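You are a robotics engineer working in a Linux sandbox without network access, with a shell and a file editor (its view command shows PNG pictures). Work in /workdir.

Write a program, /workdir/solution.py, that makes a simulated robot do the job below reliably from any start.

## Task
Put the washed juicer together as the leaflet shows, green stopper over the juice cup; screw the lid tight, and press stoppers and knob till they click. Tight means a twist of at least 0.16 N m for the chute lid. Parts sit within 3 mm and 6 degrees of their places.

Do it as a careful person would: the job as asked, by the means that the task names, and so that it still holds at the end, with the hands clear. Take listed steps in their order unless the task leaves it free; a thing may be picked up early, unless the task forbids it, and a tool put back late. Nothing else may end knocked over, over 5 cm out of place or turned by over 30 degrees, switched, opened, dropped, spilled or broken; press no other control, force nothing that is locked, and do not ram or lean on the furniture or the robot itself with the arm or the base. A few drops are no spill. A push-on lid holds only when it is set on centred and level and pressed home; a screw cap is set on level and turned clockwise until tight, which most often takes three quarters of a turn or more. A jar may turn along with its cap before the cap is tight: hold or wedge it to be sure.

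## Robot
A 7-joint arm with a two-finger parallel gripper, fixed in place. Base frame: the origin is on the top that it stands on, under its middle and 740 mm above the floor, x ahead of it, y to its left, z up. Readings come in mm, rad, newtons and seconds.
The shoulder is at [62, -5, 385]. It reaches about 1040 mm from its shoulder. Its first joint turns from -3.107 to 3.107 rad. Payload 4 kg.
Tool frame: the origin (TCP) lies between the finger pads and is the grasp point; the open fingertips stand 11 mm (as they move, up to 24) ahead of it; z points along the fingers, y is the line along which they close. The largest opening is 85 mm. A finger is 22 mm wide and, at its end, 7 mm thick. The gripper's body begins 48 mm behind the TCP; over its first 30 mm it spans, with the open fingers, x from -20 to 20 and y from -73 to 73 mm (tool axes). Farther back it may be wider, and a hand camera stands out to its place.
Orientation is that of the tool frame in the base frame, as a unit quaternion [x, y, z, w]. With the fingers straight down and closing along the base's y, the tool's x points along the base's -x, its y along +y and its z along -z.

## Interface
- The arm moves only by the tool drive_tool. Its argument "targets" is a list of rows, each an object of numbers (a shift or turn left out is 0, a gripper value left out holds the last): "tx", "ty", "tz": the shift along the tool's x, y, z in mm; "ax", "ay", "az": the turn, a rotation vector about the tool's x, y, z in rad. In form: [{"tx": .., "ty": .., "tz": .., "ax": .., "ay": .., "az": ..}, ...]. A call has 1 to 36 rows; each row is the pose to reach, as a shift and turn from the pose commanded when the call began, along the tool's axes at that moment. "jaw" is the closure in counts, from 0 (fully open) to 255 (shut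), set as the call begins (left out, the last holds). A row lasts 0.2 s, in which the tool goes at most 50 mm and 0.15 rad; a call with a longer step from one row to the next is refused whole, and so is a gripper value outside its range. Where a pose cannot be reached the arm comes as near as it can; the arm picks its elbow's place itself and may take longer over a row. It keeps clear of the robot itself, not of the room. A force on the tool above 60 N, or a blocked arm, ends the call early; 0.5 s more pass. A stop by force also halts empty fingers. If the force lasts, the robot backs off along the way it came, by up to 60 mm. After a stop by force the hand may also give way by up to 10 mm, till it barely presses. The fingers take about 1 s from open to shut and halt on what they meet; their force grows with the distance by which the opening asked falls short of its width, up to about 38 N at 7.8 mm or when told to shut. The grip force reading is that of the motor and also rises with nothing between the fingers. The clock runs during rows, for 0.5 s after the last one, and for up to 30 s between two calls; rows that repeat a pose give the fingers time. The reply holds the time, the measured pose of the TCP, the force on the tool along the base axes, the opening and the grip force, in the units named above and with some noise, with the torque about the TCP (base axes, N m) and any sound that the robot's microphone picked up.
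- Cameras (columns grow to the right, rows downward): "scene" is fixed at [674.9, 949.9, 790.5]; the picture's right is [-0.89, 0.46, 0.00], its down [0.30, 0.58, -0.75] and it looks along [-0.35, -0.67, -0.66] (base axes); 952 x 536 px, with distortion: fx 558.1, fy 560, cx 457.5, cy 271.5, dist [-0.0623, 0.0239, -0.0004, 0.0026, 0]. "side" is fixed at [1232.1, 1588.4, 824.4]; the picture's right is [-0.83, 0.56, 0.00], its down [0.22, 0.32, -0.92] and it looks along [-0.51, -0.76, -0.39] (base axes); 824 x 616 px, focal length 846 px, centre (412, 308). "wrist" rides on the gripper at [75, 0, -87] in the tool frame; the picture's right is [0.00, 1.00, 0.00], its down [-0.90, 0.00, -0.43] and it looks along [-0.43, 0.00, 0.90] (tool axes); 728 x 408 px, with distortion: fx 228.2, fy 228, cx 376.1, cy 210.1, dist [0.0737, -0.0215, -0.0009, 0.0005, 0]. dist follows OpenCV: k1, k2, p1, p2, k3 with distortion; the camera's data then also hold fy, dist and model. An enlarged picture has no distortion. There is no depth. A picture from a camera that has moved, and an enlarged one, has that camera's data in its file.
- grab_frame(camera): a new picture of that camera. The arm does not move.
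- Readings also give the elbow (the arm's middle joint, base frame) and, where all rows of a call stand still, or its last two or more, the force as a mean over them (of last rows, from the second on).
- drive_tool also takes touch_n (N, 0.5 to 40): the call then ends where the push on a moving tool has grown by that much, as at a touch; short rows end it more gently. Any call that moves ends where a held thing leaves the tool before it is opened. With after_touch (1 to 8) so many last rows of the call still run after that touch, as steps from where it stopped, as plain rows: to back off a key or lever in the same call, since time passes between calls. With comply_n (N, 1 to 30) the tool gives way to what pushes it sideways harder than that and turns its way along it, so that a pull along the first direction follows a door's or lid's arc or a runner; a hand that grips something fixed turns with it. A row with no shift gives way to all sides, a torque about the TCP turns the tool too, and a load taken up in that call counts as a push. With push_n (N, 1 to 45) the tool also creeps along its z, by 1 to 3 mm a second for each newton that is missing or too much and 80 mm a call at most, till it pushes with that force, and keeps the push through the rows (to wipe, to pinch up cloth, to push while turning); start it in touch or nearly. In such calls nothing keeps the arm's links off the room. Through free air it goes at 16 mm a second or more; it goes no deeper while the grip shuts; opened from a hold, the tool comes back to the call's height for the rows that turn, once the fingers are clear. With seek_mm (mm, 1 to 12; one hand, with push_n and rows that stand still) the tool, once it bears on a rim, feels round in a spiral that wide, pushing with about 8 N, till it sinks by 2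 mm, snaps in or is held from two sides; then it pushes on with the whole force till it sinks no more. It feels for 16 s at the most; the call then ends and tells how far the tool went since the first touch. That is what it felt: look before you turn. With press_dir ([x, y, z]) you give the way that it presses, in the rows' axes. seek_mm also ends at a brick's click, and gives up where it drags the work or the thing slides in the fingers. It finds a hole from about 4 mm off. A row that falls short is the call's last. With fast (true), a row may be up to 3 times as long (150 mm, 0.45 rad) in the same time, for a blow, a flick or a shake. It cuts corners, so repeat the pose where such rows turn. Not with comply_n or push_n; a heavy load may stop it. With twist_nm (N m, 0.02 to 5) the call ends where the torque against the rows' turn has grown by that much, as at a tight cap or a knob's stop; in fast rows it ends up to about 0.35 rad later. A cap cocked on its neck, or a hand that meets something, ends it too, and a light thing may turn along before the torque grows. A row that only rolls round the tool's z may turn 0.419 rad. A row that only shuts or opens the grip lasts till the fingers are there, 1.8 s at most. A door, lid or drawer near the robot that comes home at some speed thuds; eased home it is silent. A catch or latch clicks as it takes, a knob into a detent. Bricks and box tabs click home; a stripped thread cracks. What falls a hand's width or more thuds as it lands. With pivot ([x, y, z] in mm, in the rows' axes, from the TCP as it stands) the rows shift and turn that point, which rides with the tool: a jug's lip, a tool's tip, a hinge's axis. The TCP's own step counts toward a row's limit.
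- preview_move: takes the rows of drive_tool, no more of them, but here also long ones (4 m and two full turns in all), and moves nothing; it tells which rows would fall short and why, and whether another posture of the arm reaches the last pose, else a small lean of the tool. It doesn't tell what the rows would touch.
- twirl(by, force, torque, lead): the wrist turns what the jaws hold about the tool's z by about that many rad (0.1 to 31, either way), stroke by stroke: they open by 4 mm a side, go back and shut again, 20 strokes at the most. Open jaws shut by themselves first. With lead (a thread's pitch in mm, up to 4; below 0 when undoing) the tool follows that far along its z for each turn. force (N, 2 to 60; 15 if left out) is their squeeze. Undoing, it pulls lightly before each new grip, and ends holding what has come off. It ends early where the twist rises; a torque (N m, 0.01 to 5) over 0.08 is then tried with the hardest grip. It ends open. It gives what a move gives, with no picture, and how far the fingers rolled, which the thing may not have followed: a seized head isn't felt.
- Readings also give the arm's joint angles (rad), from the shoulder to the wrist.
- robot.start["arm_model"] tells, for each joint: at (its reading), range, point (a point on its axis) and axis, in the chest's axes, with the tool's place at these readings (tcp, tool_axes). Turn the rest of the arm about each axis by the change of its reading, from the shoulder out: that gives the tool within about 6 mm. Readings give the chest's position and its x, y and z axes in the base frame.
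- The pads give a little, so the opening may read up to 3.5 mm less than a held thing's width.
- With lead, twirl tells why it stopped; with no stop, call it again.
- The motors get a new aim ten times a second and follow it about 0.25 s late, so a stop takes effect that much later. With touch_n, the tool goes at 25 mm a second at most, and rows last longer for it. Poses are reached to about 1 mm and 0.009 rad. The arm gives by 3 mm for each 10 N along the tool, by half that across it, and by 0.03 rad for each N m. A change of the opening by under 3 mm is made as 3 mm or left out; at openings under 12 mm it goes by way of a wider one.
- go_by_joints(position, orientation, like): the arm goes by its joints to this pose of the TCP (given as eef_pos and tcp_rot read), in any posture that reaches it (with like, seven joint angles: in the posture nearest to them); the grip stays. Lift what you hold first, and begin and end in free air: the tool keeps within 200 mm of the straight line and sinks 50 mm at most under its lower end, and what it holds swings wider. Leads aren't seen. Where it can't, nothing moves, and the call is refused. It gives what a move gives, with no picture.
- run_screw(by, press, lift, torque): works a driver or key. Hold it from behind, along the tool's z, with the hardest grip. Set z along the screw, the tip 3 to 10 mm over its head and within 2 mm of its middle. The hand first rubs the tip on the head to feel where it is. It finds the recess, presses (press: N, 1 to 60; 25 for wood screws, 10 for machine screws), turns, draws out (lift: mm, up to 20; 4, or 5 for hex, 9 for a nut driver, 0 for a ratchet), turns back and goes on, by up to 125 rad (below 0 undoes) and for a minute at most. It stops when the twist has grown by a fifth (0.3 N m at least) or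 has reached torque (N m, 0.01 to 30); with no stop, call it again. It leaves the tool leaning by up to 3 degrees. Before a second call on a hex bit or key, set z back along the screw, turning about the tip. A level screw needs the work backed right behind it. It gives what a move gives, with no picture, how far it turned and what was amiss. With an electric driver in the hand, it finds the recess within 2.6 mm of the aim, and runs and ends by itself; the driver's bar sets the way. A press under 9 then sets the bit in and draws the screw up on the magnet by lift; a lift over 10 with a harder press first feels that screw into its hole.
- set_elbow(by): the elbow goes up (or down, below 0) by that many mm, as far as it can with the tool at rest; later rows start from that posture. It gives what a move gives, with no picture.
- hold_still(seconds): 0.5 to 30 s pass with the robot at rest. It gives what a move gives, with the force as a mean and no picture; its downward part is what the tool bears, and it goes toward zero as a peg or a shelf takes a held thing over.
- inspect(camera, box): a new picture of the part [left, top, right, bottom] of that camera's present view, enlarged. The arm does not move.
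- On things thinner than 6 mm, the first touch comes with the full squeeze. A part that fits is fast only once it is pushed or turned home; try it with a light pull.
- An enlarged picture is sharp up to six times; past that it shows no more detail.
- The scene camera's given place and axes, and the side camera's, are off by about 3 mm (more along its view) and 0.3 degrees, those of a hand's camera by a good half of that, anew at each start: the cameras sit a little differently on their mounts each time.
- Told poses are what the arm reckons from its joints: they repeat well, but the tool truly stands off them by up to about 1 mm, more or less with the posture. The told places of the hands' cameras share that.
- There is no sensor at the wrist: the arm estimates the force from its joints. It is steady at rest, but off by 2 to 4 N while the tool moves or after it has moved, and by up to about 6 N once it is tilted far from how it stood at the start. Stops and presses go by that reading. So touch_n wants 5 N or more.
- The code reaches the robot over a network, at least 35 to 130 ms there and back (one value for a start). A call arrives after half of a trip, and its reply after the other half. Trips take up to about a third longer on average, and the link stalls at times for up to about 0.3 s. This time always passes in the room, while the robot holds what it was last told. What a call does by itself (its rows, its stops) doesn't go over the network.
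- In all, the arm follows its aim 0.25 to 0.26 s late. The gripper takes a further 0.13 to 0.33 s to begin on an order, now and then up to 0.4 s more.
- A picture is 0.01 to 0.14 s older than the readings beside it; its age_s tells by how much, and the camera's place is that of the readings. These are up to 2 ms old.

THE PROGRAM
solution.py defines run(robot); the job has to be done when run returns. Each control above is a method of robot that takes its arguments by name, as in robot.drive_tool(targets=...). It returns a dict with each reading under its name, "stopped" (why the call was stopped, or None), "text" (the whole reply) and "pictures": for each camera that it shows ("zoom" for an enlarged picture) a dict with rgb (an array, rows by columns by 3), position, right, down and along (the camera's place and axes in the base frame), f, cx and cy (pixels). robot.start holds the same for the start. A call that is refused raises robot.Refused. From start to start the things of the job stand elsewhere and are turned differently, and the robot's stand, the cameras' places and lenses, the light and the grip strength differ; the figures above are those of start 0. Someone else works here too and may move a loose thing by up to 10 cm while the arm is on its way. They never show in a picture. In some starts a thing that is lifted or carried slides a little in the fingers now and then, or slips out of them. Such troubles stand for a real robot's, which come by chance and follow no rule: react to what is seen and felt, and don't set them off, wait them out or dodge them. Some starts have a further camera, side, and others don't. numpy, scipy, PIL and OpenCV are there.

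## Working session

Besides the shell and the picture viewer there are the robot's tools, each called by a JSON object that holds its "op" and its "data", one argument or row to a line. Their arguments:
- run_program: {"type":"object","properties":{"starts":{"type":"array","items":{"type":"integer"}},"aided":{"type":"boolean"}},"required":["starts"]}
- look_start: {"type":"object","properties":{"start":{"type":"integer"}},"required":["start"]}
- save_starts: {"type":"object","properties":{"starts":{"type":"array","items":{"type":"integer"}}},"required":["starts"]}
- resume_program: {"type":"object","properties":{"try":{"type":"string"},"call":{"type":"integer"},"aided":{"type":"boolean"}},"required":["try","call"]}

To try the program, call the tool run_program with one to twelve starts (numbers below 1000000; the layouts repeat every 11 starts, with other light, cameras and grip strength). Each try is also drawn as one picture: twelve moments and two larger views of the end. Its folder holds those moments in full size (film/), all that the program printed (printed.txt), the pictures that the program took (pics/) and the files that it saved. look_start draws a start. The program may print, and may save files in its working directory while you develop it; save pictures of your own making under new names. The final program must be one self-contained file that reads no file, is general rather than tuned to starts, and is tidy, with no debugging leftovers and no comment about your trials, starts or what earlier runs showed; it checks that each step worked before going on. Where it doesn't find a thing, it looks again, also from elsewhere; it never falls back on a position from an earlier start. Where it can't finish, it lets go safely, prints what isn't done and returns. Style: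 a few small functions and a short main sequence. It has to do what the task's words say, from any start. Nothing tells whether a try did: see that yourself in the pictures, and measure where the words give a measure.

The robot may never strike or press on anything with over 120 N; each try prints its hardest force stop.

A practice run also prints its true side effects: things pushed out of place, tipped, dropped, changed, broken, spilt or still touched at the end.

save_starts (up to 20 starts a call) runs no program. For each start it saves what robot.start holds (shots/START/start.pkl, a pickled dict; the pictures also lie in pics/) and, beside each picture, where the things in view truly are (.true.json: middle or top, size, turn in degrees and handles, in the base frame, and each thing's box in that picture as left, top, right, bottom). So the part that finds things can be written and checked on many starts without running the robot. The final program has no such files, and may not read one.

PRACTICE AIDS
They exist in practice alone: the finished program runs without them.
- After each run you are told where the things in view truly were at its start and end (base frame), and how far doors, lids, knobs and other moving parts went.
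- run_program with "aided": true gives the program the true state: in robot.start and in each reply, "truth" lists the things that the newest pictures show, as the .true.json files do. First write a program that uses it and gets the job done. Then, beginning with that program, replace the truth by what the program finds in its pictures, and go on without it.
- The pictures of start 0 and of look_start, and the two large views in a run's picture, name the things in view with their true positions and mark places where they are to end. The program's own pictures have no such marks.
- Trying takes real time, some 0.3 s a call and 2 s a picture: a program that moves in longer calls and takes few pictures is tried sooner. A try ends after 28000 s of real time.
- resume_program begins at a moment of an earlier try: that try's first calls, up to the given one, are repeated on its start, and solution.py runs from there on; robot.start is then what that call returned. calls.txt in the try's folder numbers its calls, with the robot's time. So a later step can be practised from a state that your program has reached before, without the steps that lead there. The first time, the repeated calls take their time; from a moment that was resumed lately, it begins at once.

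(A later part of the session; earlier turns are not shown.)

View /workdir/pics/a.png

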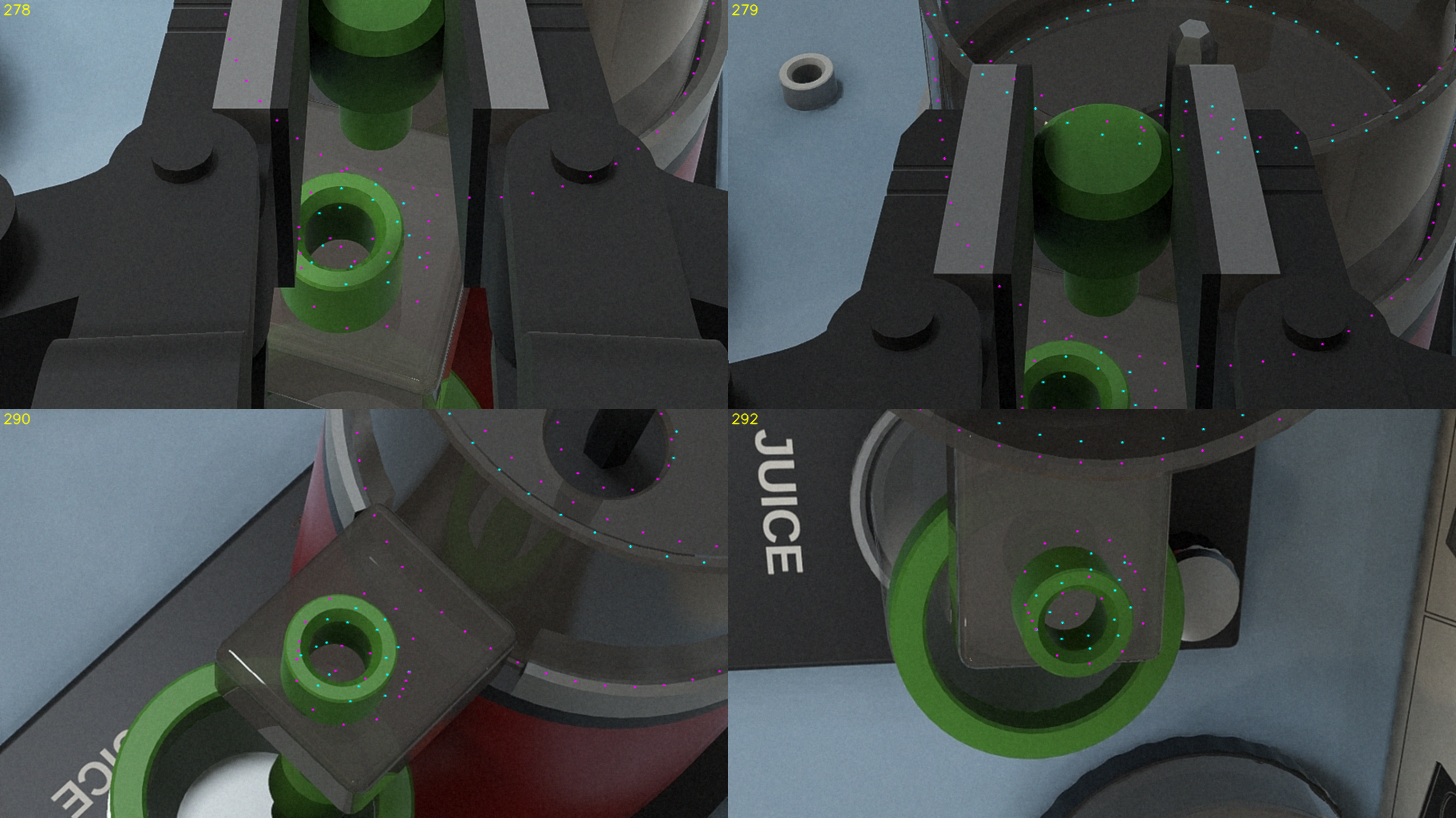

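```bash
cd /workdir; wc -l src/*.py; cat src/80_handle.py src/85_finish.py src/90_main.py
```

```text
   87 src/10_geometry.py
  189 src/20_shapes.py
  146 src/30_vision.py
  223 src/40_arm.py
  193 src/50_world.py
  160 src/60_fit.py
  186 src/70_look.py
  166 src/75_grasp.py
  153 src/80_handle.py
  106 src/85_finish.py
   55 src/90_main.py
 1664 total

# ---------------------------------------------------------------- picking up and putting down

def check_surroundings(arm, table, centre):
    """Looks round a place for loose parts that are not where they were, and finds them again."""
    nearby = {name: thing for name, thing in table.things.items()
              if name in PARTS and name not in table.fitted and length(thing.middle - centre) < 230}
    view = arm.picture(centre + 200 * np.array([X, Y, -X, -Y]))
    doubtful = [name for name, thing in nearby.items() if missing(thing, view, table.others(name))]
    gone = [name for name in doubtful if missing(nearby[name], arm.picture(ball(nearby[name], 15)), table.others(name))]
    log('doubtful', doubtful, gone)  #dev
    if gone:
        look_again(arm, table, gone)
        raise Trouble("the " + " and the ".join(gone) + " had moved")


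def last_look(arm, table, name, views):
    """Measures a part once more from where the hand is, and makes sure that it has stayed put."""
    thing, others = table.things[name], table.others(name)
    view = arm.picture(ball(thing, 15))
    shifted = nudged(thing, [view], others, span=16)
    here, there = (agreement(each, [view], others)[0] for each in (thing, shifted))
    log('before', name, round(here, 2), round(there, 2), shifted.middle - thing.middle, thing.middle, axis_of(thing.frame))  #dev
    if missing(thing, view, others) or (length(shifted.middle - thing.middle) > 4 and there > 1.3 * here):
        table.things[name] = shifted
        raise Trouble("it has moved")
    table.things[name] = table.grounded(settle(thing, views + [view], others, 1.5))
    return table.things[name]


def reach_round(arm, table, name, move, views):
    """Brings the open fingers round a part."""
    if not move.grip:
        raise Trouble("I can't get the fingers round it")
    grasp = table.things[name].frame @ move.hold
    travel(arm, table, grasp @ shift(-Z * BACK_OFF), move.grip.opened, [grasp, within_reach(shift(Z * 160) @ grasp)])
    check_surroundings(arm, table, place_of(grasp))
    grasp = last_look(arm, table, name, views).frame @ move.hold
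    arm.home_in(grasp @ shift(-Z * BACK_OFF))
    arm.glide(grasp, touch_n=9)
    if arm.stopped:
        raise Trouble("the fingers met something")
    arm.home_in(grasp)


def pick_up(arm, table, name, move, views):
    """Closes on a part and notes how it sits in the fingers. Returns a picture of that."""
    def centred(thing):
        return Thing(thing.shape, shift(arm.tool[:3, 1] * (inverse(move.hold) - inverse(arm.tool) @ thing.frame)[1, 3]) @ thing.frame)

    reach_round(arm, table, name, move, views)
    arm.set_jaw(move.grip.width - move.grip.squeeze)
    if arm.grip_force < 3 or not max(1.2, move.grip.width - 5.5) < arm.opening < move.grip.width + 3:
        raise Trouble(f"the fingers closed to {arm.opening} mm")
    thing = centred(table.things.pop(name))
    arm.load = Thing(thing.shape, inverse(arm.tool) @ thing.frame)  #dev
    view = arm.picture(ball(thing, 15))
    seen = refine(thing, [view], table.others(name), (0, 0, 0, 1.5, 1.5, 0.5), reach=1.5)
    log('held', name, 'correction', (seen.middle - thing.middle) @ arm.tool[:3, :3])  #dev
    arm.load, arm.origin = Thing(thing.shape, inverse(arm.tool) @ centred(seen).frame), thing.frame
    draw_out(arm, table)
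    return view


def draw_out(arm, table):
    """Brings the part in the fingers out from under the plate of the robot's stand, if it reaches under it."""
    ways = np.outer(np.arange(0, 60, 4), unit(arm.carried.middle * [1, 1, 0]))
    way = ways[np.argmax(table.room_distance(arm.carried.corners + ways[:, None]).min(1) > 4)]
    if way.any():
        arm.origin = shift(way) @ arm.origin
        arm.follow(shift([0 * Z, 6 * Z, 6 * Z + way]) @ arm.tool)


def edge_profiles(view, load, points):
    """How much of an edge a picture shows above and below points of the load, in steps of 0.1 mm."""
    placed = carry(view.told @ inverse(CAMERA) @ load.frame, points)
    pixels = view.project(placed[:, None] + np.outer(np.arange(-120, 121) / 10, view.told[:3, 1]))
    slopes = np.sum(np.gradient(sample(view.smooth, pixels), axis=1) ** 2, -1) * view.holds(pixels)
    slopes /= slopes + 9 * np.median(np.append(slopes[slopes > 0], 1))
    return slopes - ndimage.uniform_filter1d(slopes, 25)


def has_slid(arm, first_view):
    """Whether the edges of the part in the fingers have shifted since a first picture was taken."""
    view = arm.picture(ball(arm.carried, 15))
    keep('load', name=arm.robot.watch, load=arm.load.frame, first=dump(first_view), now=dump(view), error=arm.camera_error, gains=arm.gains, truth=arm.robot.true)  #dev
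    points, normals, weights = first_view.outline(Thing(arm.load.shape, first_view.told @ inverse(CAMERA) @ arm.load.frame), [])
    before, after = (edge_profiles(each, arm.load, points) for each in (first_view, view))
    weights = weights * normals[:, 1] ** 2
    matches = np.array([np.sum(weights @ (before[:, 100:-100] * after[:, start:start + 41])) for start in range(201)])
    log('slid?', (np.argmax(matches) - 100) / 10, round(matches[92:109].max() / np.r_[matches[:88], matches[113:]].max(), 2))  #dev
    return weights.sum() > 5 and matches[87:114].max() < 0.75 * np.r_[matches[:85], matches[116:]].max()


def aim(arm, table, name, target):
    """How far a thing lies to the side of its known place, seen from where the hand is: the arm's own small errors."""
    thing, view = table.things[name], arm.picture(ball(target, 20))
    seen = refine(thing, [view], table.others(name) + [arm.carried] * bool(arm.load), (0, 0, 0, 1.5, 1.5, 0.5), reach=2)
    log('aim', name, seen.middle - thing.middle)  #dev
    return shift((seen.middle - thing.middle) * [1, 1, 0])


def entry_height(table, shape, goal):
    """How far above its goal a part that comes straight down first nears anything."""
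    lifts = np.arange(0, 100, 2.0)
    gaps = table.clearance(shift(np.outer(lifts, Z)) @ goal, (shape.corners, np.zeros(len(shape.corners))))
    return lifts[gaps < 4].max(initial=0)


def lower(arm, part, seated):
    """Lowers the part in the fingers to its seat. Where it stops short it is tried again, also a little to each side."""
    end = shift(-Z * part.overshoot) @ seated
    for force, aside in zip([7] + [part.push] * 6, 1.2 * np.array([0 * X, 0 * X, 0 * X, X, -X, Y, -Y])):
        if aside.any():
            arm.home_in(shift(aside + Z * (arm.tool[2, 3] - end[2, 3] + 3)) @ end)
        arm.glide(shift(aside) @ end, step=4, touch_n=force)
        log('down off', place_of(arm.tool) - place_of(seated))  #dev
        if arm.tool[2, 3] < seated[2, 3] + 3.5:
            return
    if arm.tool[2, 3] > seated[2, 3] + 7.5:
        raise Trouble("it does not go in")


def put_down(arm, table, name, goal, support=None, first_view=None):
    """Carries the part in the fingers over its goal, sees that it is still held as it was, and lowers it until it bears."""
    entry, seated = entry_height(table, SHAPES[name], goal), goal @ inverse(arm.load.frame)
    arm.follow(np.array([arm.tool, shift(Z * 50) @ arm.tool]))
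    travel(arm, table, shift(Z * (entry + 25)) @ seated, onward=[seated, seated @ shift(-Z * BACK_OFF)])
    if support:
        seated = aim(arm, table, support, Thing(SHAPES[name], goal)) @ seated
    if first_view and has_slid(arm, first_view):
        raise Trouble("it slid in the fingers")
    arm.home_in(shift(Z * (entry + 3)) @ seated)
    lower(arm, PARTS[name], seated)


def let_go(arm, table, name):
    """Opens the fingers and backs off."""
    if arm.load:
        table.things[name], arm.load = arm.carried, None
    if arm.grip_force > 3:
        arm.set_jaw(arm.opening + RELEASE)
    arm.glide(within_reach(arm.tool @ shift(-Z * BACK_OFF)))


def move_part(arm, table, name, views, wary):
    """Takes a part one move nearer to its place."""
    move = plan(table, name, table.things[name].frame, resting_places(table, name))
    first_view = pick_up(arm, table, name, move, views)
    put_down(arm, table, name, move.goal, move.final and PARTS[name].on, move.final and wary and first_view)
    let_go(arm, table, name)
    if move.final:
        table.things[name] = Thing(SHAPES[name], move.goal)


# ---------------------------------------------------------------- checking, pressing and screwing

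LID_TRAVEL = 3.8  # how far the lid sinks from resting on the drum to tight


def goal_of(table, name):
    return table.things[PARTS[name].on].frame @ shift(PARTS[name].at)


def near_goal(table, name):
    return length(table.things[name].middle - carry(goal_of(table, name), SHAPES[name].middle)) < 12


def seating(table, name, views):
    """How far above its place a part sits, or None if the pictures do not show it there. One that is there is noted as level."""
    thing, goal, others = table.things[name], goal_of(table, name), table.others(name)
    if not near_goal(table, name):
        return None
    spin = about(Z, turn_of(inverse(goal) @ thing.frame)[2] * (not thing.shape.round))
    guesses = [Thing(thing.shape, goal @ shift(Z * rise) @ spin) for rise in (0, -LID_TRAVEL, 4)]
    fits = [refine(guess, views, others, (0.05, 0.05, 0.05, 3, 3, 3), reach=2.5) for guess in guesses]
    scores = [agreement(each, views, others, 0.7)[0] for each in fits + [thing]]
    off = inverse(goal) @ fits[np.argmax(np.multiply(scores[:3], (1.1, 1, 1)))].frame
    log('measured', name, np.array(scores), place_of(off), turn_of(off) * 57.3, 'tilt', round(angle_between(axis_of(off), Z) * 57.3, 1))  #dev
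    x, y, z = carry(off, Z * thing.shape.height) - Z * thing.shape.height
    if max(scores[:3]) < 0.8 * scores[3] or np.hypot(x, y) > 4 or not -7 < z < 3 or angle_between(axis_of(off), Z) > 0.09:
        return None
    height = -LID_TRAVEL * (PARTS[name].finish == "screw" and z < -LID_TRAVEL / 2)
    table.things[name] = settle(Thing(thing.shape, goal @ shift((x, y, height)) @ spin), views, others, 1.5)
    return z


def press_down(arm, table, name, tools, costs, opening, limit):
    """Presses on a part from the easiest of these tool poses till it clicks.

    The arm gives under the load, so short steps keep the hand over its mark, and rock it till both fingers bear alike."""
    tool = tools[np.argmin(costs + awkwardness(table, shift(Z * 5) @ tools, opening, opening, name) + table.effort(tools, arm.joints)[1].min(0))]
    travel(arm, table, shift(Z * 30) @ tool, opening, [tool])
    arm.set_jaw(opening)
    tool = aim(arm, table, name, table.things[name]) @ tool
    arm.home_in(shift(Z * 3) @ tool)
    clicks, pushed = arm.clicks, np.zeros(3)
    for _ in range(16):
        step = (place_of(tool) - place_of(arm.tool)) * [1.5, 1.5, 0] - Z * np.clip((limit - arm.force[2]) / 3, 0, 2.5)
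        rock = np.clip(0.033 * arm.torque @ tool[:3, 0], -0.012, 0.012) * (arm.force[2] > 10)
        arm.drive(np.array([shift(step) @ arm.tool @ about(X, rock)] * 3))
        pushed += step
        if arm.clicks > clicks or arm.force[2] > limit - 3 or arm.stopped or arm.tool[2, 3] < tool[2, 3] - 9:
            break
    log('pressed', name, arm.clicks - clicks, arm.force, place_of(arm.tool) - place_of(tool))  #dev
    arm.glide(shift(-pushed) @ arm.tool, step=8)
    arm.glide(shift(Z * 45) @ arm.tool)


def press_knob(arm, table, name):
    """Presses the knob home with the shut fingers."""
    top = carry(table.things[name].frame, Z * KNOB.height)
    azimuth, lean, roll = combinations(full_turn(8), [0, 0.15, 0.3], full_turn(12))
    tools = shift(top) @ about(Z, azimuth) @ about(Y, np.pi + lean) @ about(Z, roll + azimuth) @ shift(-Z * tip_reach(0))
    press_down(arm, table, name, tools, 10 * lean, 0, 42)


def press_stopper(arm, table, name, outside):
    """Presses a stopper with one open finger while the other bears on the drum's rim, as the loose drum would tip otherwise.

    The pads curl inwards under load, so the finger's inner edge is set this far outside the stopper's axis."""
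    drum, rim = table.things["drum"].frame, np.array([50.4, 0, DRUM.height + 0.7])
    top = carry(inverse(drum) @ table.things[name].frame, Z * (SHAPES[name].height + 1))
    apart = np.arccos((top[:2] @ top[:2] + rim[0] ** 2 - (FULLY_OPEN - outside + 2) ** 2) / (2 * length(top[:2]) * rim[0]))
    tools = []
    for side in (apart, -apart):
        across = unit(carry(about(Z, np.arctan2(top[1], top[0]) + side), rim) - top)
        down = unit(across * across[2] - Z)
        tool = shift(top + across * (FULLY_OPEN / 2 - outside) - down * tip_reach(FULLY_OPEN))
        tool[:3, :3] = np.c_[np.cross(across, down), across, down]
        tools += [drum @ tool, drum @ tool @ about(Z, np.pi)]
    press_down(arm, table, name, np.array(tools), 0, FULLY_OPEN, 54)


def screw_tight(arm, table, name, views):
    """Turns the lid by its chute till the twist rises, and sees that it has gone down its thread."""
    frame = table.things[name].frame
    reach_round(arm, table, name, best_move(table, name, frame, frame), views)
    arm.call("twirl", by=12, force=25, torque=0.25, lead=4)
    tight = "torque asked for" in (arm.stopped or "")
    let_go(arm, table, name)
    table.things[name] = Thing(LID, goal_of(table, name) @ shift(-Z * LID_TRAVEL))
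    height = seating(table, name, study(arm, table, name))
    if not tight or height is None or height > -LID_TRAVEL / 2:
        raise Trouble("it is not tight yet")


def finish(arm, table, name, views):
    """Makes a part that sits in its place fast, if it is one that has to be."""
    how = PARTS[name].finish
    if how == "screw":
        screw_tight(arm, table, name, views)
    if how == "press":
        press_knob(arm, table, name)
    for outside in (4.5, 3.5, 5.5) if how == "bridge" else ():
        if not arm.clicks:
            press_stopper(arm, table, name, outside)
    if how in ("press", "bridge") and not arm.clicks:
        raise Trouble("it has not clicked")


# ---------------------------------------------------------------- the job

def face_robot(table, name):
    """The seal is the same both ways up: the end that is easier to reach counts as its top."""
    thing = table.things[name]
    if name == "seal" and axis_of(thing.frame) @ (2 * Z + unit((SHOULDER - thing.middle) * [1, 1, 0])) < 0:
        table.things[name] = Thing(thing.shape, thing.frame @ pose(X * np.pi, Z * thing.shape.height))


def recover(arm, table, name):
    """Takes what is still in the fingers back to where it came from, lowers it till it bears, and lets go."""
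    with suppress(Trouble, arm.robot.Refused):
        if arm.load:
            put_down(arm, table, name, arm.origin)
    with suppress(Trouble, arm.robot.Refused):
        if arm.load:
            arm.glide(shift(-Z * (arm.carried.corners[:, 2].min() + 4)) @ arm.tool, step=4, touch_n=7)
    with suppress(Trouble, arm.robot.Refused):
        let_go(arm, table, name)


def fit_part(arm, table, name):
    """Looks at a part and moves it until it is seen in its place, then makes it fast."""
    arm.clicks, table.mishaps = 0, []
    arm.robot.watch = name  #dev
    for attempt in range(12):
        try:
            views = study(arm, table, name)
            face_robot(table, name)
            if seating(table, name, views) is not None:
                finish(arm, table, name, views)
                table.fitted.append(name)
                return
            move_part(arm, table, name, views, wary=attempt < 5)
        except (Trouble, arm.robot.Refused) as trouble:
            print(f"{name}: {trouble}")
            log(f"TROUBLE {name}: {trouble}")  #dev
            table.mishaps.append(table.heading)
            recover(arm, table, name)
    raise Trouble(f"the {name} does not go into its place")


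def run(robot):
    arm, to_do = Arm(robot), list(PARTS)
    try:
        table = look_over_table(arm)
        while to_do:
            fit_part(arm, table, to_do[0])
            to_do.pop(0)
        print("The juicer is put together.")
    except (Trouble, robot.Refused) as trouble:
        print(f"Stopped, because {trouble}. Not done: {', '.join(to_do)}.")
    arm.stand_clear()
```

```bash
cd /workdir; cat src/70_look.py
```

```text
# ---------------------------------------------------------------- looking

FOUND = 0.38


def ball(thing, spare):
    """Points round a thing that a picture of it should hold."""
    return (thing.corners[::5, None] + spare * np.vstack([np.eye(3), -np.eye(3)])).reshape(-1, 3)


def survey(arm, table, stations):
    """Overlapping pictures across the mat, taken at these places along it."""
    views, (along, across, _) = [], table.mat[:3, :3].T
    stations = sorted(stations, reverse=bool(carry(inverse(table.mat), place_of(arm.tool))[0] > np.mean(stations)))
    for index, x in enumerate(stations):
        travel(arm, table, viewpoint(arm, table, carry(table.mat, np.array([x, -10, 30])), 480, Z + across * 0.2 * (-1) ** index, across))
        views.append(arm.picture(carry(table.mat, np.transpose(combinations([x], [-table.half[1] - 70, table.half[1] + 60], [0, 80])))))
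    return views


def whole_length(table, count):
    return np.linspace(-1, 1, count) * (table.half[0] + 60)


def balance_colours(arm, table, views):
    x, y, z = combinations(*(np.linspace(-half, half, 40) for half in table.half), [MAT_TOP])
    pixels = [view.project(carry(table.mat, np.c_[x, y, z])) for view in views]
    arm.gains = MAT_COLOUR / np.percentile(np.vstack([sample(view.rgb, at)[view.holds(at)] for view, at in zip(views, pixels)]), 60, 0)


def trace_mat(table, views):
    """Fits the mat's sides to where its blue ends in close pictures."""
    equations, steps = [], np.arange(-30, 30) + 0.5
    for outward in (X, -X, Y, -Y):
        reach, side = abs(outward[:2]) @ table.half, np.cross(Z, outward)
        along = np.linspace(-1, 1, 60) * (abs(side[:2]) @ table.half)
        points = carry(table.mat, Z * MAT_TOP + along[:, None, None] * side + (reach + steps[:, None]) * outward)
        for view in views:
            pixels = view.project(points)
            blue = sample(view.tones, pixels) @ [-1, 1, 0] > 0.07
            good = view.holds(pixels).all(1) & blue[:, 0] & (np.diff(blue).sum(1) == 1)
            if carry(inverse(table.mat), place_of(view.camera)) @ outward < reach:
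                equations += [(*outward[:2], -at, *abs(outward[:2]), count - 30) for at, count in zip(along[good], blue[good].sum(1))]
    equations = np.vstack([equations, 0.1 * np.eye(5, 6)])
    change = least_squares(lambda change: equations[:, :5] @ change - equations[:, 5], np.zeros(5), loss="soft_l1", f_scale=0.5).x
    table.mat, table.half = table.mat @ pose(Z * change[2], (*change[:2], 0)), table.half + change[3:]


def calibrate(arm, table, views):
    """Finds how the hand's camera sits on its mount, from views of the motor base with the hand turned several ways."""
    base = table.things["base"]
    along, across, _ = base.frame[:3, :3].T
    for side, wide in ((along / 2, across), (0, along), (-along / 2, across), (-across / 2, along)):
        travel(arm, table, viewpoint(arm, table, base.middle, 330, Z + side, wide))
        views = views + [arm.picture(base.corners)]
    table.things["base"] = refine(settle(base, views, []), views, [], (0, 0, 0.1, 5, 5, 0), camera_slack=(0.004,) * 3 + (2, 2, 3))


def locate(table, names, views):
    """Puts those of the named things on the table that the pictures show, and returns the rest."""
    for name in names:
        score, thing = search(name, views, table)
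        if score > FOUND:
            table.things[name] = thing
    return [name for name in names if name not in table.things]


def look_for(arm, table, names, rounds):
    """Searches round by round of pictures until the named things are found."""
    views = []
    for stations in rounds:
        if names and len(stations):
            views += survey(arm, table, stations)
            names = locate(table, names, views)


def look_again(arm, table, names):
    """Searches for things that are not where they were, near their old places first."""
    old = [carry(inverse(table.mat), table.things.pop(name).middle)[0] for name in names]
    stations = whole_length(table, 11)
    near = np.min(abs(stations[:, None] - old), 1) < 210
    look_for(arm, table, [name for name in SHAPES if name in names], [stations[near], stations[~near], whole_length(table, 8)])


def first_sight(arm):
    """The mat as the fixed camera shows it, if need be with the arm out of the way."""
    mat = find_mat(View(arm.robot.start["pictures"]["scene"]))
    if mat is None:
        arm.stand_clear()
        mat = find_mat(View(arm.robot.grab_frame(camera="scene")["pictures"]["scene"]))
    if mat is None:
        raise Trouble("I can't see the mat")
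    return Table(*mat)


def look_over_table(arm):
    """Finds the mat, the motor base and all the parts."""
    table = first_sight(arm)
    views = survey(arm, table, whole_length(table, 10))
    balance_colours(arm, table, views)
    look_for(arm, table, locate(table, ["base"], views), [whole_length(table, 13)])
    if "base" not in table.things:
        raise Trouble("I can't find the motor base")
    calibrate(arm, table, views)
    trace_mat(table, views)
    look_for(arm, table, locate(table, list(SHAPES)[1:], views), [whole_length(table, 13)])
    return table


def close_views(arm, table, name):
    """Pictures of a standing thing from two sides, or of a lying one from one side and from both ends."""
    thing = table.things[name]
    lies = abs(axis_of(thing.frame)[2]) < 0.7
    along = unit((axis_of(thing.frame) if lies else np.cross(Z, thing.middle - SHOULDER)) * [1, 1, 0])
    along *= np.sign(along @ (place_of(arm.tool) - thing.middle)) or 1
    across = np.cross(Z, along) * (np.sign(np.cross(Z, along) @ (SHOULDER - thing.middle)) or 1)
    views = []
    for side in (along, across, -along) if lies else (along, -along):
        travel(arm, table, viewpoint(arm, table, thing.middle, 215 + thing.shape.size, Z + 0.6 * side, name=name))
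        views.append(arm.picture(ball(thing, 15)))
    return views


def missing(thing, view, others):
    """Whether a picture should show a thing and does not."""
    tallies = tally(view, thing, others, 2.5, np.zeros((1, 3)))[:, 0]
    whole = thing.shape.edges(carry(inverse(thing.frame), place_of(view.camera)))[2].sum()
    return tallies[1] > 0.4 * whole and rating(tallies) < 0.22


def study(arm, table, name):
    """Measures a loose part from close by and returns the pictures. One that lies nowhere about may have fallen into its place."""
    if name not in table.things:
        look_for(arm, table, [name], [whole_length(table, 11), whole_length(table, 8)])
    table.things.setdefault(name, Thing(SHAPES[name], goal_of(table, name)))
    views, others = close_views(arm, table, name), table.others(name)
    thing = measure(table, name, views)
    if abs(axis_of(thing.frame) @ axis_of(table.things[name].frame)) < 0.8:
        table.things[name] = thing
        views = close_views(arm, table, name)
        thing = measure(table, name, views)
    log('study', name, agreement(thing, views, others), thing.middle, axis_of(thing.frame))  #dev
    if agreement(thing, views, others)[0] < 0.3 or any(missing(thing, view, others) for view in views):
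        look_again(arm, table, [name])
        raise Trouble("it is not where I last saw it")
    table.things[name] = table.grounded(thing)
    return views


def measure(table, name, views):
    """A part's pose in close pictures. Where the match is doubtful, every other way that it could lie there is tried."""
    others = table.others(name)
    thing = polish(rivals(table.things[name], table), views, others)
    if agreement(thing, views, others)[0] < SURE and thing.shape.round and not near_goal(table, name):
        thing = polish([thing] + lying(thing.shape, views, table, thing.middle), views, others)
    return polish(rivals(thing, table), views, others)


def rivals(thing, table):
    """The thing and the poses that it is easily mistaken for."""
    shape, middle, axis = thing.shape, thing.middle, axis_of(thing.frame)
    hinge = unit(np.cross(Z, axis + 1e-6 * X))
    swung = lambda angle: shift(middle) @ about(hinge, angle) @ shift(-middle) @ thing.frame
    frames = [thing.frame, swung(np.pi), *(swung(angle) for angle in ((0.02,) if axis[2] > 0.9999 else (-0.25, 0.25)))]
    frames += [shift((*middle[:2], level)) for level in table.levels(middle, 10) if shape.round and 0.8 < abs(axis[2]) < 0.9999]
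    return [Thing(shape, frame) for frame in frames]


def polish(guesses, views, others):
    """Of the poses near these guesses the one that matches close pictures best. Standing counts as likelier than lying."""
    def mark(thing):
        upward = thing.frame[2, 2]
        return agreement(thing, views, others, 0.7)[0] * (1.1 if upward > 0.9999 else 0.9 if upward < -0.9 else 1)

    starts = [Thing(thing.shape, thing.frame @ shift(Z * along)) for thing in (nudged(guess, views, others) for guess in guesses)
              for along in ((0, -2.5, 2.5) if abs(thing.frame[2, 2]) < 0.7 else (0,))]
    return max((settle(start, views, others, 2) for start in starts), key=mark)


def nudged(thing, views, others, axes=(X, Y), span=6.4):
    """The thing shifted along two axes to where it matches the pictures best."""
    steps = np.arange(-span, span + 0.1, 0.8 if span < 7 else 1)
    offsets = np.transpose(combinations(steps, steps)) @ axes
    scores = agreement(thing, views, others, 1, offsets) - 0.003 * length(offsets)
    return Thing(thing.shape, shift(offsets[np.argmax(scores)]) @ thing.frame)
```

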